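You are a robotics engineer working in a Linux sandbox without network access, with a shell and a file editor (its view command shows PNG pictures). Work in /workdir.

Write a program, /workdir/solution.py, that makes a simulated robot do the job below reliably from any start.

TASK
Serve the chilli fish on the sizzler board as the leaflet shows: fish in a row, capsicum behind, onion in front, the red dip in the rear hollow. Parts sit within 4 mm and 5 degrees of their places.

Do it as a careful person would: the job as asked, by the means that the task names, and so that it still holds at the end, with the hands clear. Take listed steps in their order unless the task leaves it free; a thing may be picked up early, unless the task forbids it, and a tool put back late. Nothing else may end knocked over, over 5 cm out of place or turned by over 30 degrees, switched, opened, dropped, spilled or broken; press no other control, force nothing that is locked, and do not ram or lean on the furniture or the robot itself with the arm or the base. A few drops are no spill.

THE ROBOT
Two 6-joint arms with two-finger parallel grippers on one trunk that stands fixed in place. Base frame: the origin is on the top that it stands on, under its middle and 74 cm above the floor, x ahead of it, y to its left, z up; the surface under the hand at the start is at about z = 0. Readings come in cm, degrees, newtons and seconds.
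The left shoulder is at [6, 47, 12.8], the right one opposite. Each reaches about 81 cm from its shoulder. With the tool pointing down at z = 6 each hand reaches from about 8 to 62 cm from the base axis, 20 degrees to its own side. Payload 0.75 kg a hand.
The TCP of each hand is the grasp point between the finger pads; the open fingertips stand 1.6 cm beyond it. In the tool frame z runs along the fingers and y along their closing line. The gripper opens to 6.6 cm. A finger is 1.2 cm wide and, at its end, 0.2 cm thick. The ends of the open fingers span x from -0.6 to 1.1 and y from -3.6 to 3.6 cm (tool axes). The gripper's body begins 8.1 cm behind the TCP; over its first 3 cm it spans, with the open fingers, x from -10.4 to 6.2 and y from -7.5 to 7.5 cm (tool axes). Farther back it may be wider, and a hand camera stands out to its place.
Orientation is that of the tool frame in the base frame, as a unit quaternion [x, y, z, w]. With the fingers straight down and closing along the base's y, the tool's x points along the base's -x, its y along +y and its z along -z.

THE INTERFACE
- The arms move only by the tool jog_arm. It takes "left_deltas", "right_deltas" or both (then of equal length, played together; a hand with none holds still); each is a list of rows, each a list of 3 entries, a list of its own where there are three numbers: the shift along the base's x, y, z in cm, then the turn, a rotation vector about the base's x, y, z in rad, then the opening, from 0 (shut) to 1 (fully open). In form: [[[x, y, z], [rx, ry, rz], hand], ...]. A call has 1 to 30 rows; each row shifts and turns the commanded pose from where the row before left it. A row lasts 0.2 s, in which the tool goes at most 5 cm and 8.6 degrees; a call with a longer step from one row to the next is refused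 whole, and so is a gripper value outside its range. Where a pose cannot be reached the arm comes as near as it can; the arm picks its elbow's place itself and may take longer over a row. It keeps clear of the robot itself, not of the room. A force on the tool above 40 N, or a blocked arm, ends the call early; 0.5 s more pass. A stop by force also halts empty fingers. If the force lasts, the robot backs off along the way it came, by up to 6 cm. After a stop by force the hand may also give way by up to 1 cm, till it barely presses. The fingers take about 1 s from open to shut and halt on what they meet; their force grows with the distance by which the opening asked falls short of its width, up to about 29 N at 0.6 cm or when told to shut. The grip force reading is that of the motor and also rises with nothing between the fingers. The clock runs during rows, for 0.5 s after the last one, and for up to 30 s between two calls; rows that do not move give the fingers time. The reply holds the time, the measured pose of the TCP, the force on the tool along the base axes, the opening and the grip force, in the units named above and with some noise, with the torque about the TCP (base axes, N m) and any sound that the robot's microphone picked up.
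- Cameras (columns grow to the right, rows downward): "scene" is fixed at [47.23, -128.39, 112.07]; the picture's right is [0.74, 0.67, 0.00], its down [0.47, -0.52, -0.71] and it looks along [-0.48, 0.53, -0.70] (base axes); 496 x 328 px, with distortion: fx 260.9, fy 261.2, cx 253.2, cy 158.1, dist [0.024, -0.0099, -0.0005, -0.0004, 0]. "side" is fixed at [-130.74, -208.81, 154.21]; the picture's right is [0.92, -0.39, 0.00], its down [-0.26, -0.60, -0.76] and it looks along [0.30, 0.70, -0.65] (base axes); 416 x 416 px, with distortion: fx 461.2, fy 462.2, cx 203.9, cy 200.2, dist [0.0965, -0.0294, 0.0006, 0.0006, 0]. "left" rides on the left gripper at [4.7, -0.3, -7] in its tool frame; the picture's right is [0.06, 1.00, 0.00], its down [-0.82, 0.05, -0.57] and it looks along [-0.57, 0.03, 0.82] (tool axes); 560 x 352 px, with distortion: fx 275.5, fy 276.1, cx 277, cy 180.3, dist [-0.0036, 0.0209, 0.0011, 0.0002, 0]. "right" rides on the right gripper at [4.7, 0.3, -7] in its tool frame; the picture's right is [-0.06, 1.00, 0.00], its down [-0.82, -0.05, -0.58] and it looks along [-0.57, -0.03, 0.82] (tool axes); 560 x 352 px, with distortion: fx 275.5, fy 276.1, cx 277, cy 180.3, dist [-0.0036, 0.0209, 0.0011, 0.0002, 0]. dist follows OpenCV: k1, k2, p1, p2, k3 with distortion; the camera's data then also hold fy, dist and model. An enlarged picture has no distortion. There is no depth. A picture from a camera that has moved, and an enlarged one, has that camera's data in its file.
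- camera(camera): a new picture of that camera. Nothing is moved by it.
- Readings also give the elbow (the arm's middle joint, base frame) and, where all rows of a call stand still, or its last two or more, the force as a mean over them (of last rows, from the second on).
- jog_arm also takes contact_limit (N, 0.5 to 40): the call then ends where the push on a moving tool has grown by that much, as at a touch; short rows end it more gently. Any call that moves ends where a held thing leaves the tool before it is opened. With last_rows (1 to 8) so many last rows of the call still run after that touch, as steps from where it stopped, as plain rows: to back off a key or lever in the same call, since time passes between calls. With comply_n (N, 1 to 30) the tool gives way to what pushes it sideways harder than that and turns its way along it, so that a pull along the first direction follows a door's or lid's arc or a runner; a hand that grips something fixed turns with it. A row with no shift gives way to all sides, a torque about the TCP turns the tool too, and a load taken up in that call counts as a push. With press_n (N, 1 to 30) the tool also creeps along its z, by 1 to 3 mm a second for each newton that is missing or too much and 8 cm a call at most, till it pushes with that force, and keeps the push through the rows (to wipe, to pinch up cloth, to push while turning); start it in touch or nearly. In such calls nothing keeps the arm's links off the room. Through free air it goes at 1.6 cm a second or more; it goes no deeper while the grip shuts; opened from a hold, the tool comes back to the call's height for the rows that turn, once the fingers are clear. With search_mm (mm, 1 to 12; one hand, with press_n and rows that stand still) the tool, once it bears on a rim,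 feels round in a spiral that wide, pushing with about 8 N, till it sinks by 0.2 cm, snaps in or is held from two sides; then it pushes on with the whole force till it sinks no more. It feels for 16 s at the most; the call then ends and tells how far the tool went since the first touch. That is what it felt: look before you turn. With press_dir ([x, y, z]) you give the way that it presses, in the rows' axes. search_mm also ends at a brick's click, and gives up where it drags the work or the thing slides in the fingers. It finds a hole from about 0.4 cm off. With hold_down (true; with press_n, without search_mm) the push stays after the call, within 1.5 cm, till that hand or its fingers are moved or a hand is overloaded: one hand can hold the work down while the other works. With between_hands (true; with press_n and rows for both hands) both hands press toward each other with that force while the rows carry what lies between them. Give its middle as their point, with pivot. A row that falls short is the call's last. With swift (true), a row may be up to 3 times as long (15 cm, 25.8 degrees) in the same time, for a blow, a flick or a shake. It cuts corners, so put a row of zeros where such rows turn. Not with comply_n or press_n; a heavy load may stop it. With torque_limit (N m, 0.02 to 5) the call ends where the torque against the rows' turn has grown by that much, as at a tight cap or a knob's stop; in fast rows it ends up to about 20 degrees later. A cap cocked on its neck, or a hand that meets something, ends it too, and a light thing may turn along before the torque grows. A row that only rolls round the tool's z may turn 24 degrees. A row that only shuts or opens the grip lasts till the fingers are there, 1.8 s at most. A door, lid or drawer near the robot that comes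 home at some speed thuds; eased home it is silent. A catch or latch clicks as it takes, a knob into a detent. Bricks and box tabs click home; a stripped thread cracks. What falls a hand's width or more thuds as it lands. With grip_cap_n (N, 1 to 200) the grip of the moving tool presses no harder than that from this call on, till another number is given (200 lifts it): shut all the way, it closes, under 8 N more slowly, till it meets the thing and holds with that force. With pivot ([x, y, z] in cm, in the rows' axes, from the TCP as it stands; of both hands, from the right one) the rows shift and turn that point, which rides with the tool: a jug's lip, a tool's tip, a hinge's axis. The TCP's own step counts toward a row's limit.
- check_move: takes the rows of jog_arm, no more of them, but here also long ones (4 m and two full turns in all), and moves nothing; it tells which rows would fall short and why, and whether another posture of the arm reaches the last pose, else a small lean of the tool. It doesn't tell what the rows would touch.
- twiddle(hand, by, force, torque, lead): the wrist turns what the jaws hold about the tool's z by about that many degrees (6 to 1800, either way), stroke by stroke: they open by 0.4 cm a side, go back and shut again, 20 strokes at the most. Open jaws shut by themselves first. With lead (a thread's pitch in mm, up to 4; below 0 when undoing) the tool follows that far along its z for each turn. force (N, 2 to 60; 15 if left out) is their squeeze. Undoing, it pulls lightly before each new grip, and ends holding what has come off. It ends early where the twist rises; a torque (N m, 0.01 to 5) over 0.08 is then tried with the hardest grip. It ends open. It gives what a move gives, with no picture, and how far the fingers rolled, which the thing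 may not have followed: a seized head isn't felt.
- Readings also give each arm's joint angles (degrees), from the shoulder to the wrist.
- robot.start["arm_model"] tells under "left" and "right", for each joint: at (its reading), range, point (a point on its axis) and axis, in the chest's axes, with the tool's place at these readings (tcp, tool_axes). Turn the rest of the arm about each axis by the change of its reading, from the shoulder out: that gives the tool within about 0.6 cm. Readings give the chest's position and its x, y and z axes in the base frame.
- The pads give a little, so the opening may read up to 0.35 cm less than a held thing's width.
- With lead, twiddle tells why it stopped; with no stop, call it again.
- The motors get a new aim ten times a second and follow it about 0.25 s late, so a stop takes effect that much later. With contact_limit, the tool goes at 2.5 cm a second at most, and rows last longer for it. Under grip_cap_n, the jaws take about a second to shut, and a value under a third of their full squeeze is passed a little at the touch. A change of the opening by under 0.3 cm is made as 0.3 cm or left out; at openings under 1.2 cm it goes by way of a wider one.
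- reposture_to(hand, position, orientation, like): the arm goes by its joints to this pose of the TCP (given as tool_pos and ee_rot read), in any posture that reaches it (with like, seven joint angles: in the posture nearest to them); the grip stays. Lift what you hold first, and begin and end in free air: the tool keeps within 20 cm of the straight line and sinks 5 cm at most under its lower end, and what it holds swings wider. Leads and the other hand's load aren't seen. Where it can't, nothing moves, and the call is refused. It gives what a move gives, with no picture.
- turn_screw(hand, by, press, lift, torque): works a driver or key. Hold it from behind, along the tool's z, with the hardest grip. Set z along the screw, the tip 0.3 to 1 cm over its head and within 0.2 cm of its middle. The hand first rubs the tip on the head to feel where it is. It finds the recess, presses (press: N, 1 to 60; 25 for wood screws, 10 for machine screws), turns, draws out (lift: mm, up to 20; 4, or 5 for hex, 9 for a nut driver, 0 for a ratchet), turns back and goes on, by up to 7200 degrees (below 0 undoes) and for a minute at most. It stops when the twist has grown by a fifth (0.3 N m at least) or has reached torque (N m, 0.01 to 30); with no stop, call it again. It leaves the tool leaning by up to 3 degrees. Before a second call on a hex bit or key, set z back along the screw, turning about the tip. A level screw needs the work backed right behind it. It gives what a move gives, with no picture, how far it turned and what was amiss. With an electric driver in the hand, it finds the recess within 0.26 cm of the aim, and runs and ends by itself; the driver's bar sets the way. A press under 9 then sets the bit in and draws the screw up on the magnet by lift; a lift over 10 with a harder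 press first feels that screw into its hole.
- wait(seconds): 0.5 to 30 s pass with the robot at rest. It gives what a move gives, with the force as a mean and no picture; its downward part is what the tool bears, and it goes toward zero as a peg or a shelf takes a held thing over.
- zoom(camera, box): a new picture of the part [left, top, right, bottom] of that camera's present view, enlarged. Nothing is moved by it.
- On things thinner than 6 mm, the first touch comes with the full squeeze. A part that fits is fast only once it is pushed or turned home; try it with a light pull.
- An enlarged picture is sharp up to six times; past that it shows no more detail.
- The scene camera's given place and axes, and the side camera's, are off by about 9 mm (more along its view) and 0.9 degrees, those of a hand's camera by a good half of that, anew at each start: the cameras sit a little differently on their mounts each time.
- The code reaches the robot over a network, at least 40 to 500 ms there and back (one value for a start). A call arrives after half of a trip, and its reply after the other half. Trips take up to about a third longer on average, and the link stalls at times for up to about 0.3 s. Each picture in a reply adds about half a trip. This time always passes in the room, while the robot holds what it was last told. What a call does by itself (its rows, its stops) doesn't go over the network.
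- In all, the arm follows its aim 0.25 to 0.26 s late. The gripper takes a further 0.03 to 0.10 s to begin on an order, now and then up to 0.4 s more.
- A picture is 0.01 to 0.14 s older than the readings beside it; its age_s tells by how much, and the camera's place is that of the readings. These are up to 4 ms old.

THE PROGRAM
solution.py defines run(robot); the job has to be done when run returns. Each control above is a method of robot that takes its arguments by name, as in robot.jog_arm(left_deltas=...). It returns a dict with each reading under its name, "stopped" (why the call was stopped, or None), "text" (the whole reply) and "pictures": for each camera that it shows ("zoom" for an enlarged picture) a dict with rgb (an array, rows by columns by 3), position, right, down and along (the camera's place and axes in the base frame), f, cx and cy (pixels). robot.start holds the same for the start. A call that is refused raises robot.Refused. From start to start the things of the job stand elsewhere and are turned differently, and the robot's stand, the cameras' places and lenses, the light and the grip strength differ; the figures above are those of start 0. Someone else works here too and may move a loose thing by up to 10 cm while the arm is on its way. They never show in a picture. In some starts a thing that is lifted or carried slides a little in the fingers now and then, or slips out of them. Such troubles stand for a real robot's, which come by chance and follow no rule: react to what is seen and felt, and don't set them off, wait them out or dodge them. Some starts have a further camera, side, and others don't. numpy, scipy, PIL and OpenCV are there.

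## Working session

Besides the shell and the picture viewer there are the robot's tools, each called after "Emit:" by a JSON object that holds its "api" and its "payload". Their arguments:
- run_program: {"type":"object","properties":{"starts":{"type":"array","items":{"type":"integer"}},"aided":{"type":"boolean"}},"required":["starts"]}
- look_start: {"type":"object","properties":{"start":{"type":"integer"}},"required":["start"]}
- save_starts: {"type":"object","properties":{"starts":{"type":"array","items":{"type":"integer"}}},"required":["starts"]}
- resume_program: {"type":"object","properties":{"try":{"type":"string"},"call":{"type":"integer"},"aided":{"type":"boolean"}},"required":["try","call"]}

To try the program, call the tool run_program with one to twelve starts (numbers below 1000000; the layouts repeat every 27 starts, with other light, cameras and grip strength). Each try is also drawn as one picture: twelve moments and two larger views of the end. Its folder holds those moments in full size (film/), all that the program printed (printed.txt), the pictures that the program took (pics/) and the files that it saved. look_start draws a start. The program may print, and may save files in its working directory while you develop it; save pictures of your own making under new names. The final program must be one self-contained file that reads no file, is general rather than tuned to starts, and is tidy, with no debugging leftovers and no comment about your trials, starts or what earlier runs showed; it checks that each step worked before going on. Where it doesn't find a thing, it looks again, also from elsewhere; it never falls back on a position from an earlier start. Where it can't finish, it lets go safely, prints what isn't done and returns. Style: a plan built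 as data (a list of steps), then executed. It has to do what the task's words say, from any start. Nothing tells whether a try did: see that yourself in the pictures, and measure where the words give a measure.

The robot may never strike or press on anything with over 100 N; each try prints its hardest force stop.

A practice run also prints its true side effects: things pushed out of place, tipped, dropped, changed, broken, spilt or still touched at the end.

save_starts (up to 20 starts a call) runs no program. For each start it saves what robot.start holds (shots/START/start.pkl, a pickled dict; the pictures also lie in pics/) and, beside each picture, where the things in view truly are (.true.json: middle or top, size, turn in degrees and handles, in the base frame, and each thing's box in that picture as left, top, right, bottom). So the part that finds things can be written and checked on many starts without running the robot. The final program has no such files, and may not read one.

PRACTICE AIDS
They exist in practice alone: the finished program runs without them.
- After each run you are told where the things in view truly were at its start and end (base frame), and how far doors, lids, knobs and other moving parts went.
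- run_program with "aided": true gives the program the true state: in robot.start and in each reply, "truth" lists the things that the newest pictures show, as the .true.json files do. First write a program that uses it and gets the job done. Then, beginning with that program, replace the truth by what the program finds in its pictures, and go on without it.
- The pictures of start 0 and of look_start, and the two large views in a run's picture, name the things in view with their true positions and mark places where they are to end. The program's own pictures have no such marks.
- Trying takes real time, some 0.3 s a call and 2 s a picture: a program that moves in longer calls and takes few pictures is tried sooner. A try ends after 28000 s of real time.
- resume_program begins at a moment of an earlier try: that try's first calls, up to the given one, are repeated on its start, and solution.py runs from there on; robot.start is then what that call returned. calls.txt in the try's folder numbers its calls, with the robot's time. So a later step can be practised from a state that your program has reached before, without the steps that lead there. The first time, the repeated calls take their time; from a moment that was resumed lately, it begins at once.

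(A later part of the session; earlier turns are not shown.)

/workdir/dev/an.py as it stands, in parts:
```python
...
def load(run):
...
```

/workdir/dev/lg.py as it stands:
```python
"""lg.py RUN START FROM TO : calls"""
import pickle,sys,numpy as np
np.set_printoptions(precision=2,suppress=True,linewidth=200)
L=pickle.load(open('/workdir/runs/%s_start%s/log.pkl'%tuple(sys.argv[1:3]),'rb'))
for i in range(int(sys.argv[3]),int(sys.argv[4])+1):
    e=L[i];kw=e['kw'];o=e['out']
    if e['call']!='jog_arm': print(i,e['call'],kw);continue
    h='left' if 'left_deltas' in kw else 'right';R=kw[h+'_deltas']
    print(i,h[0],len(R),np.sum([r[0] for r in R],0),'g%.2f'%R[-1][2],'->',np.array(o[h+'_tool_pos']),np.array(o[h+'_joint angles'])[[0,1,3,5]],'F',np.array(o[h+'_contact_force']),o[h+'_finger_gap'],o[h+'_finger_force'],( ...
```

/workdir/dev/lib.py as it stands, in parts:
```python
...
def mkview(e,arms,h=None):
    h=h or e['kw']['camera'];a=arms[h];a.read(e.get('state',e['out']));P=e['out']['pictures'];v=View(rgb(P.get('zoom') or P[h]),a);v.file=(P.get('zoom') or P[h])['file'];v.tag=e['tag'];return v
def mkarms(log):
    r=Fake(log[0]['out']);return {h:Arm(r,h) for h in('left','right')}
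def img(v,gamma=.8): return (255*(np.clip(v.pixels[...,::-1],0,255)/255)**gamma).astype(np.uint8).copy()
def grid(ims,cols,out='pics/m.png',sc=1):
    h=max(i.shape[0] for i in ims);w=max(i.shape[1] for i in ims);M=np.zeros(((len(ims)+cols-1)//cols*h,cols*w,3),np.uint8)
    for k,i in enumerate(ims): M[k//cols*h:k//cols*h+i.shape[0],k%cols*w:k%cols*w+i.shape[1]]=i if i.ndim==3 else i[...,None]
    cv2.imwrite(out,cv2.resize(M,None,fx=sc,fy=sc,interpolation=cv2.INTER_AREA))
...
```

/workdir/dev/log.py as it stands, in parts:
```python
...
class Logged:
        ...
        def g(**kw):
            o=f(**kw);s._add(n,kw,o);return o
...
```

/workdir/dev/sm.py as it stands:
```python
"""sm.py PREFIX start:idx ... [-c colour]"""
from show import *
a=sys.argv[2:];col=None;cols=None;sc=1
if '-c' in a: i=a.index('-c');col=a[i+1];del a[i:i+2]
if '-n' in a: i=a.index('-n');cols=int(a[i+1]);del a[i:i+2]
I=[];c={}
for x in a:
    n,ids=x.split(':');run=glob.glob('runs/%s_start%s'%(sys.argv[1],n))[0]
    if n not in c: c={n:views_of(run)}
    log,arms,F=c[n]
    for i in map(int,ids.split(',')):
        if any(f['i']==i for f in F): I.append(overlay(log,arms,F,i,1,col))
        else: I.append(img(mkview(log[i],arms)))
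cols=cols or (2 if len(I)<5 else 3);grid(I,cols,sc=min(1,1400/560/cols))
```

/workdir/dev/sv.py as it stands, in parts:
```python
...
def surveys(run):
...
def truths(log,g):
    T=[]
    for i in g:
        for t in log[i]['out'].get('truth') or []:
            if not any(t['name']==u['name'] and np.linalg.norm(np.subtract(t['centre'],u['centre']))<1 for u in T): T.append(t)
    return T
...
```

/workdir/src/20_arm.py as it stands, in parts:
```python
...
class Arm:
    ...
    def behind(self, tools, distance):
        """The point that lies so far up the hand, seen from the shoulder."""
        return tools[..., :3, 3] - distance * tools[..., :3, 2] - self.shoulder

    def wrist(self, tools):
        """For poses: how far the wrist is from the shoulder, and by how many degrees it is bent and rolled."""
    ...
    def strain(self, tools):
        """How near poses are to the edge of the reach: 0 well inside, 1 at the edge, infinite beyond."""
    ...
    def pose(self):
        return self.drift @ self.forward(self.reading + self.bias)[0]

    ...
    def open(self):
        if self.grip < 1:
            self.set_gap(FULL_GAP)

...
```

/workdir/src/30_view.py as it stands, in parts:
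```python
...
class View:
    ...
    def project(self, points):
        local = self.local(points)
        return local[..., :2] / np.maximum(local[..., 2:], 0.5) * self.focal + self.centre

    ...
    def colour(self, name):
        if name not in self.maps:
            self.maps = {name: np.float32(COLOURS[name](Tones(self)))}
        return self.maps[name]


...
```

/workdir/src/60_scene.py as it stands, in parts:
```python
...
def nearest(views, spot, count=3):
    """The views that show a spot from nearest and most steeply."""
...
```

```bash
cd /workdir && cat dev/show.py; cat dev/sv.py; sed -n 770,790p runs/021_start49/notes.txt | cut -c1-150; python3 dev/lg.py 021 49 925 985 | grep camera
```

```text
from lib import *
def views_of(run):
    log=load(run);arms=mkarms(log);F=pickle.load(open(run+'/fits.pkl','rb'));return log,arms,F
def view_at(log,arms,f):
    e=log[f['i']];a=arms[e['kw']['camera']];a.mount=f['mount'];v=mkview(e,arms);v.frame=f['frame'];v.tool=f['tool']
    for h in f['others']: pass
    return v
def shape_of(f):
    sh=KINDS[f['kind']].shape
    if f.get('trace'): t=Trace.__new__(Trace);t.points,t.normals=f['trace'];t.colour=sh.colour;return t
    return sh
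def overlay(log,arms,F,i,k=1,col=None):
    fs=[f for f in F if f['i']==i];v=view_at(log,arms,fs[0])
    im=img(v) if col is None else cv2.cvtColor(np.uint8(np.clip(v.colour(col),0,1)*255),cv2.COLOR_GRAY2BGR)
    im=cv2.resize(im,None,fx=k,fy=k,interpolation=cv2.INTER_CUBIC)
    for f in fs:
        v.frame=f['frame'];sh=shape_of(f);fr=f['found'][0];P,N=sh.outline(v,fr)
        mask=np.zeros(v.hidden.shape,np.uint8)
        for h in f['others']: cv2.fillConvexPoly(mask,np.int32(np.clip(h,-20000,20000)),1)
        m=match_outline(sh,v,fr,4,np.maximum(v.hidden,cv2.dilate(mask,np.ones((5,5),np.uint8))))
        dots(im,v.project(place(fr,P)),(255,80,0),k);dots(im,m.pixels,(0,255,0),k)
    cv2.putText(im,str(i),(5,18),0,.6,(255,255,255),2);return im
if __name__=='__main__':
    run=sorted(glob.glob('runs/*'+sys.argv[1]))[-1];log,arms,F=views_of(run)
    I=[int(x) for x in sys.argv[2:]];grid([overlay(log,arms,F,i) for i in I],2 if len(I)>1 else 1)
"""surveys of a run against the truth"""
from lib import *
import lib,os
NOTES=[]
lib.note=lambda *a:NOTES.append(a)
def surveys(run):
    log=load(run);arms=mkarms(log);cam=[i for i,e in enumerate(log) if e['call']=='camera']
    SURVEYS=lib.SURVEYS if run[5:8]>'018' else [[(22, 12, 0, -12), (38, 16, 0, -6), (41, 34, 0, -6), (24, 32, 0, -12), (25, 52, 0, -12), (41, 52, 0, -6)]]
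    def at(i):
        h=log[i]['kw']['camera'];p=np.array(log[i].get('state',log[i]['out'])[h+'_tool_pos'])*[1,1 if h=='left' else -1,1]
        for k,S in enumerate(SURVEYS):
            for j,s in enumerate(S):
                if np.hypot(p[0]-s[0],p[1]-s[1])<3 and abs(p[2]-22.5)<3: return h,k,j
    A=[at(i) for i in cam];G=[]
    for k in range(len(cam)-11):
        if A[k]==('left',0,0) and A[k+11]==('right',0,5) and A[k+5]==('left',0,5): G.append(cam[k:k+12])
    f=run+'/cal2.pkl'
    if not os.path.exists(f):
        M={}
        for x in pickle.load(open(run+'/fits.pkl','rb')): M[log[x['i']]['kw']['camera']]=x['mount']
        l=[l for l in open(run+'/notes.txt') if l.startswith('board')][0];b=[np.radians(np.array(s.split(']')[0].split(),float)) for s in l.split('[')[-2:]]
        pickle.dump({h:(M[h],x) for h,x in zip(('left','right'),b)},open(f,'wb'))
    for h,c in pickle.load(open(f,'rb')).items(): arms[h].mount,arms[h].bias=c
    return log,arms,G
def truths(log,g):
    T=[]
    for i in g:
        for t in log[i]['out'].get('truth') or []:
            if not any(t['name']==u['name'] and np.linalg.norm(np.subtract(t['centre'],u['centre']))<1 for u in T): T.append(t)
    return T
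def compare(S,T):
    s=''
    for k in KINDS.values():
        C=[t for t in T if k.name in t['name']];F=S.all(k.name)
        for t in C:
            d=[np.hypot(*(x.frame[:2,3]-t['centre'][:2])) for x in F]
            if not d or min(d)>1.5: s+=' MISS %s%s t%d'%(k.name,t['centre'],t['tilt']);continue
            x=F[np.argmin(d)];F.remove(x);y=wrap(yaw_of(x.frame)-t['yaw'],360/k.turns)
            if k.turns<3 and abs(y)>10: s+=' YAW %s%s %d t%d'%(k.name,t['centre'],y,t['tilt'])
            if abs(x.frame[2,3]-t['foot_top_z'][0])>.25: s+=' Z %s %.1f/%.1f'%(k.name,x.frame[2,3],t['foot_top_z'][0])
        for x in F:
            if k.name!='tray': s+=' EXTRA %s%s'%(k.name,x.frame[:2,3].round(0))
    return s
if __name__=='__main__':
    for run in sorted(glob.glob('runs/%s*'%sys.argv[1])):
        log,arms,G=surveys(run);S=None;n=int(sys.argv[2]) if len(sys.argv)>2 else 3
        for k in sorted(set(np.linspace(0,len(G)-1,n).astype(int))):
            g=G[k];t0=time.time();S=Scene([mkview(log[i],arms) for i in g],S if len(sys.argv)>3 else None);print(run[-7:],k,g[0],'%.0fs'%(time.time()-t0),compare(S,truths(log,g)),flush=True)
find dish 0.66 [38.  12.8] 0.57
keep chilli dip [0.88]
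keep soy dip [0.95]
keep capsicum [0.85 0.86]
keep onion [0.02 0.  ]
find onion 0.97 [37.2  8.4] 0.80
find onion 0.97 [36.4 17.2] 0.87
keep fish [0.25 0.35 0.04 0.85 0.  ]
find fish 0.95 [42.4  4.8] 0.84
find fish 0.91 [42.4 21.2] 0.79
find fish 0.86 [42.4 12.8] 0.76
find fish 0.86 [40.  17.2] 0.79
find fish 0.77 [40.   9.2] 0.69
keep lime [0.49]
find lime 0.66 [38.  20.4] 0.18
find lime 0.58 [38.   4.8] 0.25
keep spoon [0.74]
keep board [0.87]
keep tray [0.86 0.84]
keep dish [0.67]
find dish 0.65 [38.  12.8] 0.66
926 camera {'camera': 'left'}
928 camera {'camera': 'left'}
930 camera {'camera': 'left'}
932 camera {'camera': 'left'}
934 camera {'camera': 'left'}
938 camera {'camera': 'right'}
940 camera {'camera': 'right'}
942 camera {'camera': 'right'}
944 camera {'camera': 'right'}
946 camera {'camera': 'right'}
948 camera {'camera': 'right'}
951 camera {'camera': 'left'}
953 camera {'camera': 'left'}
955 camera {'camera': 'left'}
957 camera {'camera': 'left'}
959 camera {'camera': 'left'}
961 camera {'camera': 'left'}
964 camera {'camera': 'right'}
966 camera {'camera': 'right'}
968 camera {'camera': 'right'}
970 camera {'camera': 'right'}
972 camera {'camera': 'right'}
974 camera {'camera': 'right'}
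977 camera {'camera': 'left'}
980 camera {'camera': 'left'}
982 camera {'camera': 'left'}
984 camera {'camera': 'left'}
```

```bash
cd /workdir && cat dev/lib.py; cat src/40_shapes.py
```

```text
import glob,pickle,json,sys,time
for f in sorted(glob.glob('/workdir/src/[1-8]*.py')): exec(compile(open(f).read(),f,'exec'))
np.set_printoptions(precision=2,suppress=True,linewidth=170)
from an import load
class Fake:
    def __init__(s,start): s.start=start
def rgb(p): return dict(p,rgb=cv2.imread(p['file'])[...,::-1].copy())
def mkview(e,arms,h=None):
    h=h or e['kw']['camera'];a=arms[h];a.read(e.get('state',e['out']));P=e['out']['pictures'];v=View(rgb(P.get('zoom') or P[h]),a);v.file=(P.get('zoom') or P[h])['file'];v.tag=e['tag'];return v
def mkarms(log):
    r=Fake(log[0]['out']);return {h:Arm(r,h) for h in('left','right')}
def img(v,gamma=.8): return (255*(np.clip(v.pixels[...,::-1],0,255)/255)**gamma).astype(np.uint8).copy()
def grid(ims,cols,out='pics/m.png',sc=1):
    h=max(i.shape[0] for i in ims);w=max(i.shape[1] for i in ims);M=np.zeros(((len(ims)+cols-1)//cols*h,cols*w,3),np.uint8)
    for k,i in enumerate(ims): M[k//cols*h:k//cols*h+i.shape[0],k%cols*w:k%cols*w+i.shape[1]]=i if i.ndim==3 else i[...,None]
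    cv2.imwrite(out,cv2.resize(M,None,fx=sc,fy=sc,interpolation=cv2.INTER_AREA))
def dots(im,uv,c=(0,255,0),k=1):
    for p in uv:
        if abs(p).max()<5000: cv2.circle(im,(int(round((p[0]+.5)*k-.5)),int(round((p[1]+.5)*k-.5))),1 if k>1 else 0,c,-1)
def recal(run):
    """arms calibrated offline + all views (cached calibration)"""
    import os
    log=load(run);arms=mkarms(log)
    E=[e for e in log[1:] if e['call'] in('camera','zoom') and e['kw']['camera'] in arms]
    V=[mkview(e,arms) for e in E]
    f=run+'/cal.pkl'
    if not os.path.exists(f):
        C=[v for v in V if v.tag in('survey','calib',None)]
        for a in arms.values(): calibrate_mount(a,[v for v in C if v.arm is a][:6])
        for v in C: v.update()
        b,sc=Overhead(C,'wood',2).find(36.6,22,range(-120,-59,3),1)[0]
        b,sh=calibrate_joints(C,b)
        pickle.dump(({h:(a.mount,a.bias) for h,a in arms.items()},b),open(f,'wb'))
    c,b=pickle.load(open(f,'rb'))
    for h,a in arms.items(): a.mount,a.bias=c[h]
    for v,e in zip(V,E): v.update();v.e=e
    return log,arms,V,b
def topview(v,frame,hx,hy,z,s=30,gamma=.7):
    x,y=np.meshgrid(np.arange(-hx,hx,1/s),-np.arange(-hy,hy,1/s))
    P=place(frame,np.stack([x,y,0*x+z],-1));uv=v.project(P).astype(np.float32)
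    return cv2.remap(img(v,gamma),uv[...,0],uv[...,1],cv2.INTER_CUBIC)
def tpose(t,foot=False): return flat(*t['centre'][:2],t['foot_top_z'][0] if foot else t['centre'][2],t['yaw'])
def plot(x,Y,w=1300,h=230,lim=None):
    Y=np.array(Y,float).reshape(len(x),-1);im=np.full((h,w,3),255,np.uint8);lo,hi=lim or (Y.min()-1e-3,Y.max()+1e-3);x=np.array(x,float)
    X=40+(x-x.min())/(np.ptp(x)+1e-9)*(w-50);f=lambda y:h-15-(y-lo)/(hi-lo)*(h-25)
    st=10**np.floor(np.log10((hi-lo)/2.5));st*=1 if (hi-lo)/st<12 else 2
    for t in np.arange(np.ceil(lo/st),hi/st)*st: cv2.line(im,(40,int(f(t))),(w,int(f(t))),(220,220,220));cv2.putText(im,'%g'%round(t,3),(0,int(f(t))+4),0,.35,(0,0,0))
    for t in np.linspace(x.min(),x.max(),12): cv2.putText(im,'%.4g'%t,(int(30+(t-x.min())/(np.ptp(x)+1e-9)*(w-50)),h-2),0,.35,(0,0,0))
    for y,c in zip(Y.T,[(0,0,255),(0,150,0),(255,0,0),(0,150,200),(200,0,200),(0,0,0)]):
        for a,b in zip(X,f(y)): cv2.circle(im,(int(a),int(np.clip(b,-5,h+5))),2,c,-1)
    return im
# ------------------------------------------------------------------ shapes

def table(text, columns):
    return np.array(text.split(), float).reshape(-1, columns) / 100


def circle(radius, count=48):
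    angles = np.linspace(0, 2 * np.pi, count + 1)
    return radius * np.c_[np.cos(angles), np.sin(angles)]


def resample(polygon, spacing):
    """Evenly spaced points round a polygon, and their tangents."""
    loop = np.vstack([polygon, polygon[:1]])
    way = np.r_[0, np.cumsum(np.linalg.norm(np.diff(loop, axis=0), axis=1))]
    marks = np.arange(spacing / 2, way[-1], spacing)
    before, points, after = (np.transpose([np.interp((marks + shift) % way[-1], way, axis) for axis in loop.T])
                             for shift in (-0.1, 0, 0.1))
    return points, unit(after - before)


def rounded_box(length, width, radius):
    arcs = [circle(radius, 32)[8 * k:8 * k + 9] + [x * (length / 2 - radius), y * (width / 2 - radius)]
            for k, (x, y) in enumerate(((1, 1), (-1, 1), (-1, -1), (1, -1)))]
    return np.vstack(arcs)


def block(x, y, z):
    return np.stack(np.meshgrid(x, y, z), -1).reshape(-1, 3).astype(float)


def toward_eye(points, eye, z):
    """Where the lines from points to the eye pass the level z."""
    return points + (eye - points) * ((z - points[:, 2:]) / (eye[2] - points[:, 2:]))


class Shape:
    """The look of a thing, in a frame whose origin lies under the thing's middle.

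    outline() tells what a view should show of its edge: points of the shape, and their outward normals in
    the picture. Its fringe is by how many pixels its colour reaches beyond that edge.
    """
    colour, fringe = None, 0.0

    def colour_at(self, frame):
        return self.colour


class Patch(Shape):
    """A level patch of one colour."""

    def __init__(self, polygon, z, colour, spacing=0.5, fringe=0.0):
        points, tangents = resample(polygon, spacing)
        self.points, self.tangents = at_height(points, z), at_height(tangents, 0)
        self.colour, self.fringe = colour, fringe

    def shown(self, eye):
        return self.points, self.tangents

    def outline(self, view, frame):
        points, tangents = self.shown(place(inverse(frame), view.eye))
        return points, view.normals(place(frame, points), tangents @ frame[:3, :3].T)


class Slab(Patch):
    """An upright slab: of a side that faces the camera, the lower edge bounds it."""

    def shown(self, eye):
        facing = ((eye - self.points) * np.cross(self.tangents, UP)).sum(1) > 0
        return self.points * np.where(facing[:, None], [1, 1, 0], 1), self.tangents


class Leaf(Patch):
    """The cabbage leaf, as far as the dish's wall lets it show."""

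    def shown(self, eye):
        clear = (np.abs(toward_eye(self.points, eye, 2.0)[:, :2]) < [11.0, 6.6]).all(1)
        return self.points[clear], self.tangents[clear]


class Dip(Patch):
    """The surface of a dip, as far as it shows through the mouth of its glass."""
    radius, level, top = 2.43, 2.5, 3.4

    def __init__(self, mouth, colour, fringe):
        super().__init__(circle(self.radius), self.level, colour, 0.3, fringe)
        self.mouth, self.rim = mouth, Patch(circle(mouth), self.top, colour, 0.3)

    def shown(self, eye):
        far = np.hypot(*toward_eye(self.points, eye, self.top)[:, :2].T) < self.mouth
        near = np.hypot(*toward_eye(self.rim.points, eye, self.level)[:, :2].T) < self.radius
        return np.r_[self.points[far], self.rim.points[near]], np.r_[self.tangents[far], self.rim.tangents[near]]


class Skin(Shape):
    """A curved surface of one colour: a grid whose rows run anticlockwise and follow each other upward."""

    def __init__(self, grid, colour, fringe):
        self.points, self.colour, self.fringe = np.reshape(grid, (-1, 3)), colour, fringe
        index = np.arange(len(self.points)).reshape(np.shape(grid)[:2])
        self.faces = np.stack([index[:-1, :-1], index[:-1, 1:], index[1:, 1:], index[1:, :-1]], -1).reshape(-1, 4)

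    def outline(self, view, frame):
        pixels, count = np.clip(view.project(place(frame, self.points)), -2000, 2000), len(self.points)
        first, second = (pixels[self.faces[:, k + 2]] - pixels[self.faces[:, k]] for k in (0, 1))
        faces = self.faces[first[:, 0] * second[:, 1] < first[:, 1] * second[:, 0]]
        mask = np.zeros(view.size[::-1], np.uint8)
        for corners in np.int32(np.round(pixels * 16))[faces]:
            cv2.fillConvexPoly(mask, corners, 1, shift=4)
        start, end = faces.ravel(), np.roll(faces, -1, 1).ravel()
        along = pixels[end] - pixels[start]
        normals = unit(along @ [[0, 1], [-1, 0]])
        keep = ~np.isin(start * count + end, end * count + start) & (np.linalg.norm(along, axis=1) > 0.5)
        keep &= sample(mask, (pixels[start] + pixels[end]) / 2 + 2 * normals, 0) == 0
        return (self.points[start[keep]] + self.points[end[keep]]) / 2, normals[keep]


# A fish piece's radii as shares of an ellipsoid's: 40 round each of 8 latitudes.
FISH_RADII = table("""
    113 120 123 132 138 130 122 120 117 111 104 102 100 101 104 109 115 117 115 114
    111 115 118 114 117 120 121 116 106 109 115 113 114 120 134 132 120 114 110 106
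     97 107 112 114 128 125 116 112 104  98  95  95  92  95  98 100 101 101 100 100
     97  97  97 100 104 105 106 104  98  95  98 100 104 117 125 120 113 105 100  96
     87  92  99 101 105 105 100  98  92  90  90  91  91  93  93  93  97  98  97  94
     89  88  88  90  94  99  98  99  91  88  90  93  97 120 123 106 103  99  93  90
     86  86  92  96  98  97  94  95  92  93  93  96  93  92  94  95  98 100  99 102
     96  90  91  89  98 106 104 103  96  90  92  93  95  99 104 101  95  93  91  87
     87  89  94 100 102 100 100 102 102 102  99  98  91  97 100 101 104 116 113 104
    102  94  94  93 100 114 118 114 108  96  98 100 104 106 103 102  98  95  92  87
     95 102 108 111 109 110 115 120 113 108 107 104  96 100 102 104 110 114 121 119
    103 100  99  99 101 107 110 110 110 104  99 102 109 113 111 105 102 100  98  96
    111 113 115 120 122 126 125 121 115 108 102  99  97 101 105 108 113 118 123 121
    111 109 107 106 104 102 103 103 105 106 102  99 102 107 109 107 109 109 109 110
    105 106 107 108 109 110 110 109 107 104 102 100  98  99 101 103 105 107 110 109
    106 104 103 102 101 100 100 101 102 102 101 100 101 102 103 102 103 104 104 105
""", 40)

LEAF_EDGE = table("""
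     927 -309   918 -192   940 -117   974   83   984  205   959  244   891  303   884  323   882  373   869  394
     847  407   737  427   716  447   690  490   646  510   465  507   315  534   160  544  -176  540  -292  525
    -431  494  -638  497  -667  487  -731  441  -860  427  -885  417  -899  398  -894  306  -942  243  -956  198
    -890 -172  -898 -209  -927 -272  -932 -307  -911 -341  -845 -383  -828 -447  -802 -470  -755 -478  -633 -471
    -595 -478  -518 -509  -463 -517  -152 -497   177 -504   406 -532   488 -533   545 -520   627 -486   731 -479
     776 -469   798 -448   804 -390   812 -376   900 -338
""", 2)


def fish_skin():
    latitudes = np.radians([-90, -54, -42, -28, -12, 4, 19, 33, 48, 66, 90])
    radii = np.r_[np.outer([1.0, 1.22], np.ones(40)), FISH_RADII, np.full((1, 40), 0.95)]
    radii = np.pad(radii, ((0, 0), (0, 1)), "wrap")
    sphere = np.array([at_height(circle(np.cos(angle), 40), np.sin(angle)) for angle in latitudes])
    return Skin(sphere * radii[..., None] * [2.3, 1.55, 1.22] + [0.01, 0.04, 1.22], "red", -1.0)


CHUNK_CORNERS = np.array([[-1.23, -0.93], [1.21, -1.23], [-1.905, 0.99], [1.905, 1.23]])


def chunk_arch(length=1.0, top=1.705, fall=0.885):
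    """The skin of a vegetable chunk arches over its four corners."""
    narrow, wide = (np.linspace(*ends, 13) for ends in (CHUNK_CORNERS[:2], CHUNK_CORNERS[2:]))
    arch = top - fall * np.linspace(-1, 1, 13) ** 2
    return np.array([at_height(row * [length, 1], arch) for row in np.linspace(narrow, wide, 8)])


def chunk_body(colour):
    """A whole chunk: a tube of skin and inner face, shut at both ends."""
    skin, inner = chunk_arch(), chunk_arch(0.87, 1.0, 0.83)
    skin, inner = (np.r_[(skin + inner)[:1] / 2, face, (skin + inner)[-1:] / 2] for face in (skin, inner))
    return Skin(np.hstack([skin, inner[:, ::-1], skin[:, :1]]), colour, 0.0)


class Posed(Shape):
    """A shape at some pose in its frame."""

    def __init__(self, shape, lie):
        self.shape, self.lie, self.colour, self.fringe = shape, lie, shape.colour, shape.fringe

    def outline(self, view, frame):
        points, normals = self.shape.outline(view, frame @ self.lie)
        return place(self.lie, points), normals


class Spoon(Shape):
    """Its handle stands out on a pale ground. On the board its sides mirror the wood, and the bowl stands out."""
    colour, fringe = "steel", 0.5

    def __init__(self):
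        square = resample(np.array([[-20, -4], [20, -4], [20, 4], [-20, 4]]), 2)[0] / [20, 4]
        square = np.vstack([square, square[:1]])
        profile = (0.08, 0), (0, 0.2), (0, 1.22), (0.15, 1.42), (0.665, 1.42)
        self.handle = Skin([at_height(square * [4.335 - inset, 0.665 - inset] + [5.035, 0], z) for inset, z in profile],
                           self.colour, self.fringe)
        self.top = Patch(rounded_box(8.65, 1.23, 0.2) + [4.96, 0], 1.25, self.colour, 0.4)
        self.bowl = Patch(circle(1.0)[3:-3] * [2.8, 2.0] + [-6.63, 0], 1.2, self.colour, 0.4)

    def colour_at(self, frame):
        return "grey" if frame[2, 3] > 0.9 else "steel"

    def outline(self, view, frame):
        parts = (self.top, self.bowl) if self.colour_at(frame) == "grey" else (self.handle,)
        return [np.vstack(rows) for rows in zip(*(part.outline(view, frame) for part in parts))]


BOARD_SHAPE = Slab(rounded_box(36.6, 22.0, 1.3), 2.0, "wood")
BOWL_SHAPE = Patch(circle(1.0) * [2.7, 1.9] + [-6.7, 0], 1.0, "light")
```

```bash
cd /workdir && cat > dev/y1.py <<'EOF'
"""lime on the board in surveys"""
from sv import *
ims=[]
for run,k in (('runs/021_start49',3),('runs/021_start61',5),('runs/021_start50',5),('runs/021_start30',3)):
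    log,arms,G=surveys(run);g=G[min(k,len(G)-1)];V=[mkview(log[i],arms) for i in g];T=truths(log,g)
    t=[t for t in T if 'lime' in t['name']][0];c=np.array(t['centre']);print(run,len(G),g[0],c)
    for v in nearest(V,c+[0,0,1],3):
        p=v.project(c+[0,0,1]).astype(int);row=[]
        for im in [img(v)]+[cv2.cvtColor(np.uint8(np.clip((v.colour(n)-v.colour(n)[p[1],p[0]]*(n!='is lime'))*s+o,0,255)),cv2.COLOR_GRAY2BGR) for n,s,o in(('flesh',150,180),('pith',100,160),('is lime',255,0))]:
            im=cv2.copyMakeBorder(im,50,50,50,50,0);row.append(cv2.resize(im[p[1]+10:p[1]+90,p[0]+10:p[0]+90],None,fx=1.4,fy=1.4))
        ims.append(np.hstack(row))
grid(ims,3)
EOF
cd /workdir && PYTHONPATH=dev python3 dev/y1.py
```

```text
Traceback (most recent call last):
  File "/workdir/dev/y1.py", line 2, in <module>
    from sv import *
  File "/workdir/dev/sv.py", line 2, in <module>
    from lib import *
  File "/workdir/dev/lib.py", line 2, in <module>
    for f in sorted(glob.glob('/workdir/src/[1-8]*.py')): exec(compile(open(f).read(),f,'exec'))
                                                          ~~~~^^^^^^^^^^^^^^^^^^^^^^^^^^^^^^^^^^
  File "/workdir/src/10_geom.py", line 6, in <module>
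    import cv2
ModuleNotFoundError: No module named 'cv2'
```

```bash
cd /workdir && echo $PYTHONPATH; python3 dev/y1.py
```

```text
runs/021_start49 23 924 [26.9 -5.6  2.5]
runs/021_start61 9 1018 [ 28.2 -15.1   2.5]
runs/021_start50 11 1242 [26.9 -9.5  2.5]
runs/021_start30 5 659 [28.2 37.7  1.5]
```

View /workdir/pics/m.png

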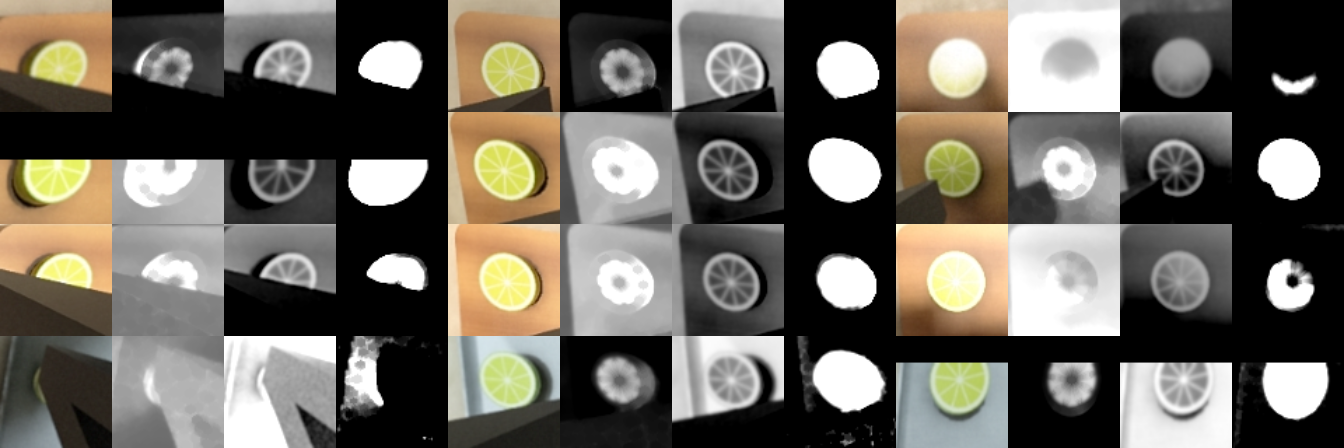

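```bash
cd /workdir && grep -nE "examine|shut|  at " runs/021_start50/notes.txt | awk -F: '$1>955 && $1<1120' | sed -E 's/ +/ /g;s/\[ /[/g;s/ \]/]/g' | cut -c1-170; grep -n -B12 -A3 "GO FAILED" runs/021_start47/notes.txt | sed -E 's/ +/ /g;s/\[ /[/g;s/ \]/]/g' | cut -c1-230; python3 dev/sm.py 021 50:1244,1246,1248,1250,1253,1255 -n 3 2>&1 | tail -3; python3 dev/lg.py 021 50 1205 1262 | grep -n camera | head -30
```

```text
962: examine fish best 0.54 tilt 45 upright 0.32 [36.6 4.07 3.33] TRUE-est [-0.01 0.16 -0.19] yaw -2.3 tilt 50 pic 1221
971: at Room(opening=0.7, keep=0.35, cost=0.0) [0.04 0.1 0.1 0.01 0. -0.] [0.6 0.5 0.6]
972: shut 3.81 4.45 3.20
996: examine fish best 0.50 tilt 49 upright 0.00 [36.51 4.33 3.48] TRUE-est [0.02 0. -0.27] yaw 1.4 tilt 50 pic 1272
1005: at Room(opening=0.7, keep=0.35, cost=0.0) [-0.02 0.05 -0.12 -0. 0. -0.] [2.5 -3.4 0.6]
1006: shut 3.33 4.45 3.50
1027: examine fish best 0.58 tilt 39 upright 0.31 [36.87 4.23 3.08] TRUE-est [-0.09 -0. -0.03] yaw -1.8 tilt 42 pic 1318
1036: at Room(opening=0.7, keep=0.35, cost=0.0) [-0.06 -0.06 0.16 -0. -0. -0.] [0.2 -1.3 1.9]
1037: shut 3.96 4.45 4.40
1059: examine fish best 0.56 tilt 42 upright 0.33 [36.79 4.34 3.19] TRUE-est [-0.02 -0.03 -0.09] yaw -1.0 tilt 45 pic 1367
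1068: at Room(opening=0.7, keep=0.35, cost=0.0) [-0.04 -0.09 -0.02 -0.01 -0. -0.] [3.3 5.4 -0.2]
1069: shut 3.07 4.45 3.20
1090: examine fish best 0.61 tilt 40 upright 0.32 [37.03 4.37 3.08] TRUE-est [-0.02 -0.06 -0.11] yaw 1.5 tilt 40 pic 1416
1099: at Room(opening=0.7, keep=0.35, cost=0.0) [0.06 0.05 0.12 0. -0. -0.] [-3.1 4.2 0.6]
1100: shut 4.00 4.45 3.40
1119: at Room(opening=0.7, keep=0.35, cost=0.0) [-0.09 0.01 0.03 -0. 0. -0.] [0.8 0.2 1.9]
196- align dish 0.97 45 0.03 [-0.02 -0.01 0.03 0.04 -0.07 -0.02]
197- put [-0.01 -0.07 -0.63 0.06 -0.01 -0.5] 0.02
198- set [0.04 -0.03 0.1 -0.04 -0.11 -0.] [-0.5 -0.6 1.]
199- align dish 0.96 65 0.03 [0.07 0.01 -0.03 0.09 -0.2 0.16]
200- measure fish 0.86 42 0.01 [32.04 -0.25 1.87] -0.7 TRUE-est [0.06 -0. 0.] yaw -0.2 tilt 0 pic 265
201-CHECK fish 1 0.06 -0.0 t=438 (0.1 -0.0 0.0|0|0)
202- align tray 0.83 57 0.06 [0.02 -0.24 0.07 -0.05 0.18 0.38]
203- measure fish 0.94 43 0.01 [21.99 -45.27 0.37] -21.8 TRUE-est [-0.04 -0.09 0.01] yaw -0.1 tilt 0 pic 267
204-CHECK fish 0 42.19 -21.1 t=443 far
205-LEG right [0. 0.35 1.3] 4.55 tip 0.61 lean 20 cost 9.2 [21.99 -45.27] -> [32.01 -4.29 1.9] 0 tilt 0
206- home fish 0.89 46 0.01 [22.01 -45.28 0.39] -22.2 TRUE-est [-0.05 -0.08 -0.01] yaw 0.3 tilt 0 pic 269
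207- home fish 0.91 52 0.01 [21.96 -45.27 0.36] -22.0 TRUE-est [-0.01 -0.09 0.01] yaw 0.1 tilt 0 pic 273
208:GO FAILED 276 [-0.04 -0.16 -2.23 -0.04 -0.3 0.05] [22.27 -44.58 2.76] [-0.4 -0.1 1.5] 0.8747963833949517 [23.31 -14.62 145.44 -11.83 66. -36.2]
209-TROUBLE fish the right hand does not get where it should
210-keep board [0.85]
211-keep tray [0.96 0.57]
--
223-keep fish [0.91 0.72 0.87 0.76 0.91]
224-keep lime [0.65]
225-find lime 0.65 [29.2 10.4] 0.18
226-find lime 0.63 [35.2 10.4] 0.21
227-keep spoon [0.93]
228-SURVEY, missing []
229- align tray 0.85 58 0.07 [0.01 -0.2 0.06 -0.08 0.31 0.38]
230- measure fish 0.93 45 0.01 [22. -45.26 0.36] -21.7 TRUE-est [-0.02 -0.1 0.02] yaw -0.2 tilt 0 pic 306
231-CHECK fish 0 42.23 -20.9 t=496 far
232-LEG right [0. 0.7 1.3] 4.55 tip 0.61 lean -20 cost 11.0 [22. -45.26] -> [32.02 -4.24 1.9] 0 tilt 0
233- home fish 0.79 53 0.07 [22.11 -45.11 0.36] -21.7 TRUE-est [-0.13 -0.25 0.01] yaw -0.2 tilt 0 pic 309
234- home fish 0.77 57 0.06 [21.96 -45.35 0.35] -22.1 TRUE-est [0.02 -0.02 0.02] yaw 0.2 tilt 0 pic 313
235:GO FAILED 316 [-0.06 -0.1 -2.05 0.11 -0.05 0.09] [22.2 -44.77 2.96] [-0.9 1. 0.7] 0.9550729678567653 [23.1 -14.63 145.58 -12.1 65.76 143.77]
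236-TROUBLE fish the right hand does not get where it should
237-keep board [0.86]
238-keep tray [0.96 0.56]
    h=h or e['kw']['camera'];a=arms[h];a.read(e.get('state',e['out']));P=e['out']['pictures'];v=View(rgb(P.get('zoom') or P[h]),a);v.file=(P.get('zoom') or P[h])['file'];v.tag=e['tag'];return v
           ~~~~~~~^^^^^^^^^^
KeyError: 'camera'
2:1206 camera {'camera': 'right'}
4:1208 camera {'camera': 'right'}
6:1210 camera {'camera': 'right'}
8:1212 camera {'camera': 'right'}
10:1214 camera {'camera': 'right'}
13:1217 camera {'camera': 'left'}
15:1219 camera {'camera': 'left'}
17:1221 camera {'camera': 'left'}
21:1225 camera {'camera': 'left'}
25:1229 camera {'camera': 'left'}
27:1231 camera {'camera': 'left'}
38:1242 camera {'camera': 'left'}
40:1244 camera {'camera': 'left'}
42:1246 camera {'camera': 'left'}
44:1248 camera {'camera': 'left'}
46:1250 camera {'camera': 'left'}
48:1252 camera {'camera': 'left'}
51:1255 camera {'camera': 'right'}
53:1257 camera {'camera': 'right'}
55:1259 camera {'camera': 'right'}
57:1261 camera {'camera': 'right'}
```

```bash
cd /workdir && python3 dev/sm.py 021 50:1217,1219,1221,1225,1229,1231 -n 3 2>&1 | tail -3; python3 dev/lg.py 021 47 268 277 | cut -c1-180; python3 - <<'EOF'
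import pickle
L=pickle.load(open('/workdir/runs/021_start47/log.pkl','rb'))
print(L[0]['out']['arm_model']['right']['range'])
for i in (274,275): print(L[i]['out']['text'][:600])
EOF
```

```text
268 r 6 [-1.45  0.89  0.03] g1.00 -> [ 22.28 -42.53   7.93] [ 27.  -16.8 140.   73.6] F [ 2.4  0.6 -0.6] 6.59 0.1 
269 camera {'camera': 'right'}
270 r 3 [0 0 0] g0.90 -> [ 22.24 -42.57   7.94] [ 27.  -16.8 140.   73.7] F [ 0.1  0.1 -1.1] 5.88 0.0 
271 r 7 [-0.69 -2.02 -3.62] g0.90 -> [ 21.66 -44.31   4.97] [ 23.4 -14.7 145.3  66.1] F [0.8 0.4 1.7] 5.88 0.1 
272 r 5 [-0.08 -0.2  -0.27] g0.90 -> [ 21.63 -44.34   4.93] [ 23.4 -14.7 145.4  66.1] F [-0.8  0.9  1.5] 5.88 0.1 
273 camera {'camera': 'right'}
274 r 8 [-0.08 -0.23 -2.26] g0.90 -> [ 21.61 -44.34   4.91] [ 23.3 -14.6 145.4  66. ] F [-1.   1.   1.4] 5.88 0.1 
275 r 8 [-0.06 -0.23 -2.23] g0.90 -> [ 21.59 -44.35   4.9 ] [ 23.3 -14.6 145.5  66. ] F [-0.4 -0.1  1.5] 5.88 0.1 
276 r 3 [0 0 0] g0.90 -> [ 21.57 -44.36   4.88] [ 23.3 -14.6 145.5  66. ] F [-1.   0.5  1.5] 5.88 0.1 
277 r 6 [0.35 0.25 5.55] g0.90 -> [ 21.56 -44.47   9.74] [ 23.1 -21.8 140.3  77.9] F [ 0.2  0.  -2.8] 5.88 0.0 
[[-175.0, 175.0], [-104.0, 70.0], [0.0, 0.0], [2.0, 178.0], [-175.0, 175.0], [-105.0, 126.0], [-175.0, 175.0]]
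t: 451.0
left_tool_pos: [25.77, 39.56, 23.35]
left_ee_rot: [-0.034, 0.999, -0.013, -0.001]
left_contact_force: [0.0, -0.2, -0.6]
left_ft_torque: [0.02, 0.0, -0.05]
left_finger_gap: 6.59
left_finger_force: 0.1
left_joint angles: [19.3, -28.3, 0.0, 115.9, 1.4, 92.1, 23.2]
left_elbow: [-2.52, 50.0, 42.01]
right_tool_pos: [21.61, -44.34, 4.91]
right_ee_rot: [-0.536, 0.827, -0.071, -0.154]
right_contact_force: [-1.0, 1.0, 1.4]
right_ft_torque: [-0.02, 0.08, -0.04]
right_finger_gap: 5.88
right_finger_force: 0.1
right_joint angles: [23.3, -14.6, 0.0, 145.4, -11.9, 66.0, -36.1]
right_elbow: [4.31, -47
t: 451.8
left_tool_pos: [25.77, 39.56, 23.35]
left_ee_rot: [-0.034, 0.999, -0.013, -0.001]
left_contact_force: [0.5, 1.1, 0.9]
left_ft_torque: [-0.02, -0.01, 0.02]
left_finger_gap: 6.59
left_finger_force: 0.1
left_joint angles: [19.3, -28.3, 0.0, 115.9, 1.4, 92.1, 23.2]
left_elbow: [-2.52, 50.0, 42.01]
right_tool_pos: [21.59, -44.35, 4.9]
right_ee_rot: [-0.536, 0.827, -0.07, -0.154]
right_contact_force: [-0.4, -0.1, 1.5]
right_ft_torque: [-0.04, 0.04, -0.05]
right_finger_gap: 5.88
right_finger_force: 0.1
right_joint angles: [23.3, -14.6, 0.0, 145.5, -11.9, 66.0, -36.1]
right_elbow: [4.31, -47.
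```

View /workdir/pics/m.png

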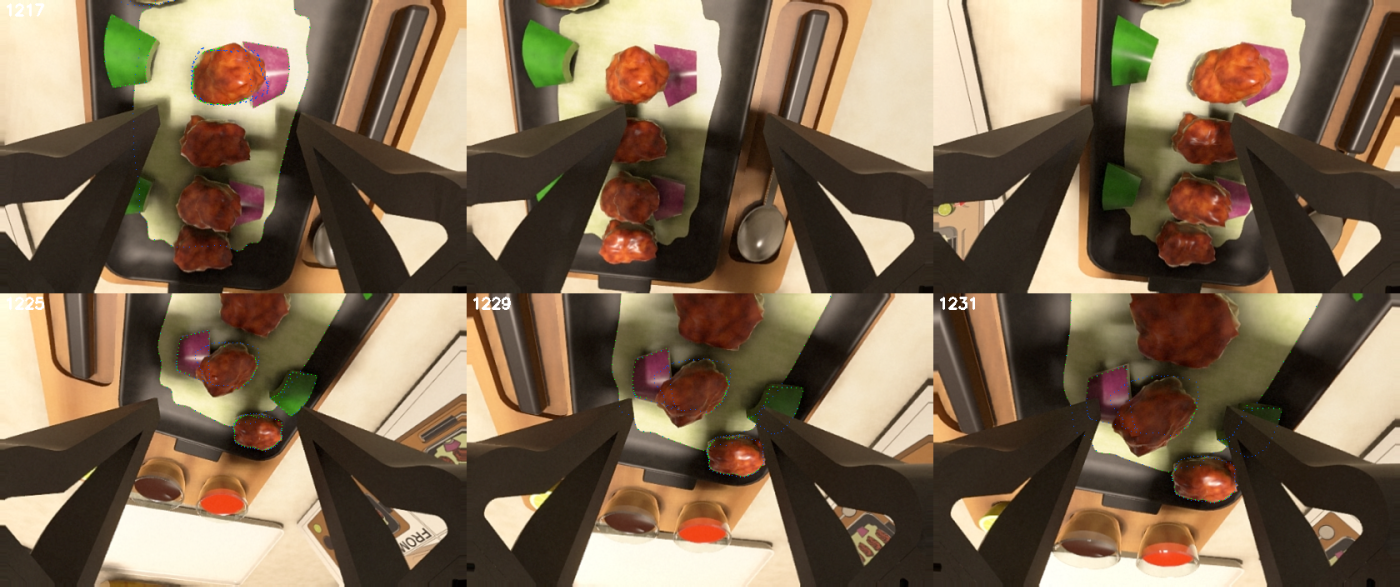

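```bash
cd /workdir && cat > dev/y2.py <<'EOF'
"""poses reached near the shoulder"""
from lib import *
R=[]
for run in sorted(glob.glob('runs/01[4-9]*')+glob.glob('runs/02*')):
    try: log=pickle.load(open(run+'/log.pkl','rb'))
    except Exception: continue
    full=load(run);arms=mkarms(full)
    for i,e in enumerate(log):
        if e['call']!='jog_arm': continue
        h='left' if 'left_deltas' in e['kw'] else 'right';o=e['out'];a=arms[h]
        T=pose(o[h+'_tool_pos'],Rotation.from_quat(o[h+'_ee_rot']).as_matrix())
        body=np.linalg.norm(a.behind(T,9)[:2]);q=o[h+'_joint angles']
        if body<19.5 or q[3]>141: R.append((body,T[2,3],*a.wrist(T),q[1],q[3],q[4],float(a.strain(T)),run[5:],i))
R.sort(key=lambda r:-r[6]);print(len(R),'body z span pitch roll q1 q3 q4 strain')
seen={}
for r in R:
    k=(r[9],r[10]//25)
    if k in seen: continue
    seen[k]=1;print(np.array(r[:9]),r[9:])
    if len(seen)>45: break
EOF
python3 dev/y2.py
```

```text
535 body z span pitch roll q1 q3 q4 strain
[ 20.992   2.46   19.211  35.448 -72.608 -11.9   154.3    52.9     0.   ] ('021_start46', 352)
[ 20.964   2.73   19.309  36.145 -73.9   -12.6   154.1    51.9     0.   ] ('021_start46', 349)
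[ 18.576   3.23   19.657  39.503 -32.292 -21.6   153.4     6.6     0.653] ('021_start49', 2578)
[ 18.774   3.16   19.763  39.019 -31.864 -21.1   153.2     6.7     0.551] ('021_start49', 2127)
[ 18.953   3.62   20.105  40.024 -31.601 -21.7   152.5     6.7     0.466] ('021_start49', 2124)
[ 23.459   2.03   20.303  24.075 -84.851  -9.1   152.1    54.9     0.53 ] ('021_start42', 420)
[  21.191    2.36    20.501   33.253 -108.778  -14.     151.7     28.9      0.014] ('020_start33', 308)
[  22.017    2.31    20.655   28.555 -116.66   -13.3    151.4     27.2      0.185] ('021_start40', 149)
[ 18.589   5.09   20.661  44.846 -31.598 -25.1   151.3     6.1     0.646] ('021_start49', 2573)
[ 18.338   2.16   20.772  46.454  76.265 -16.3   151.1     4.      0.787] ('021_start47', 245)
[  21.689    2.22    20.889   32.022 -119.536  -13.1    150.9     26.4      0.039] ('021_start49', 433)
[  18.042    6.82    20.985   51.898 -109.393  -27.8    150.7    -21.2      0.972] ('019_start26', 857)
[ 22.998   2.51   21.017  35.256 -76.281  -8.2   150.7    54.2     0.   ] ('021_start32', 421)
[ 24.375   2.64   21.335  26.239 -88.424  -8.4   150.     54.7     0.341] ('019_start10', 471)
[  21.978    3.77    21.295   32.715 -120.613  -16.4    150.      23.5      0.023] ('021_start40', 150)
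[ 19.925   2.35   21.426  42.796 -93.347 -14.6   149.8    13.3     0.128] ('021_start40', 217)
[ 18.532   2.42   21.515  50.557  29.091 -14.5   149.7   -11.9     0.637] ('020_start35', 325)
[  20.84     2.46    21.616   39.119 -127.51   -14.3    149.5     14.3      0.003] ('021_start47', 217)
[ 18.48    2.73   21.652  51.709  29.6   -15.1   149.4   -11.7     0.687] ('020_start35', 323)
[ 24.303   4.12   21.712  28.477 -94.58  -11.7   149.2    49.      0.189] ('019_start10', 475)
[ 24.838   2.92   21.776  24.572 -88.993  -8.9   149.1    50.5     0.483] ('020_start51', 350)
[ 24.88    3.42   21.858  24.985 -90.121  -9.8   149.     50.1     0.446] ('020_start51', 348)
[ 23.851   1.99   21.986  32.169  73.489  -7.    148.8   -46.9     0.036] ('019_start26', 402)
[  23.193    2.74    21.926   31.758 -100.755  -11.1    148.8     33.5      0.047] ('021_start41', 370)
[ 18.852   2.65   22.006  51.645  30.91  -14.1   148.7   -11.2     0.512] ('017_start8', 623)
[ 18.72    2.47   21.968  51.935  40.12  -13.6   148.7   -10.4     0.578] ('020_start33', 398)
[ 25.799   2.37   22.251  21.233 134.436  -6.3   148.3    53.6     0.842] ('016_start7', 146)
[ 24.027   2.48   22.304  32.377  78.076  -8.    148.    -43.8     0.031] ('019_start26', 399)
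[ 20.045   2.39   22.329  46.257  71.639 -13.5   148.     -0.7     0.101] ('020_start33', 371)
[  23.623    2.19    22.437   31.222 -109.083   -9.4    147.8     30.2      0.063] ('021_start30', 381)
[ 20.792   2.21   22.519  43.451  58.645 -12.6   147.6    -4.3     0.005] ('020_start35', 296)
[ 23.418   7.67   22.595  34.721 149.554 -20.7   147.5    34.5     0.228] ('016_start7', 61)
[ 23.01    2.81   22.627  38.528 -93.949  -9.7   147.4    35.3     0.   ] ('019_start2', 557)
[ 21.013   2.33   22.821  44.05   60.994 -12.2   147.     -3.5     0.   ] ('017_start8', 595)
[ 28.123   2.95   22.789  39.214  36.186   4.3   147.    -95.8     0.   ] ('021_start61', 1357)
[  23.939    2.06    23.193   33.309 -111.002   -8.3    146.3     26.3      0.013] ('020_start38', 388)
[ 21.85    2.06   23.159  51.359 -49.673  -3.5   146.3    39.9     0.   ] ('021_start46', 505)
[ 24.073   1.98   23.461  42.166 -62.948  -3.3   145.7    46.5     0.   ] ('021_start40', 119)
[  17.926    4.84    23.48    65.75  -143.858  -14.7    145.7    -12.1        inf] ('021_start47', 316)
[ 17.97    4.9    23.571  65.966  36.174 -14.6   145.5   -11.9       inf] ('021_start47', 275)
[ 28.342   5.06   23.559  39.551  44.417   0.    145.5   -87.4     0.   ] ('021_start61', 1348)
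[ 18.006   4.93   23.612  66.032  36.049 -14.7   145.4   -11.9     0.996] ('021_start47', 272)
[  22.779    2.74    23.682   40.815 -112.666  -10.8    145.3     14.2      0.   ] ('017_start1', 453)
[ 19.421   2.27   23.62   58.216  25.479  -7.6   145.3   -13.9     0.161] ('021_start40', 279)
[ 21.189   3.63   23.732  48.539 142.522 -14.    145.2     0.6     0.016] ('021_start50', 1472)
[  21.496    8.47    23.863   45.776 -144.851  -25.4    144.9      7.7      0.059] ('020_start35', 254)
```

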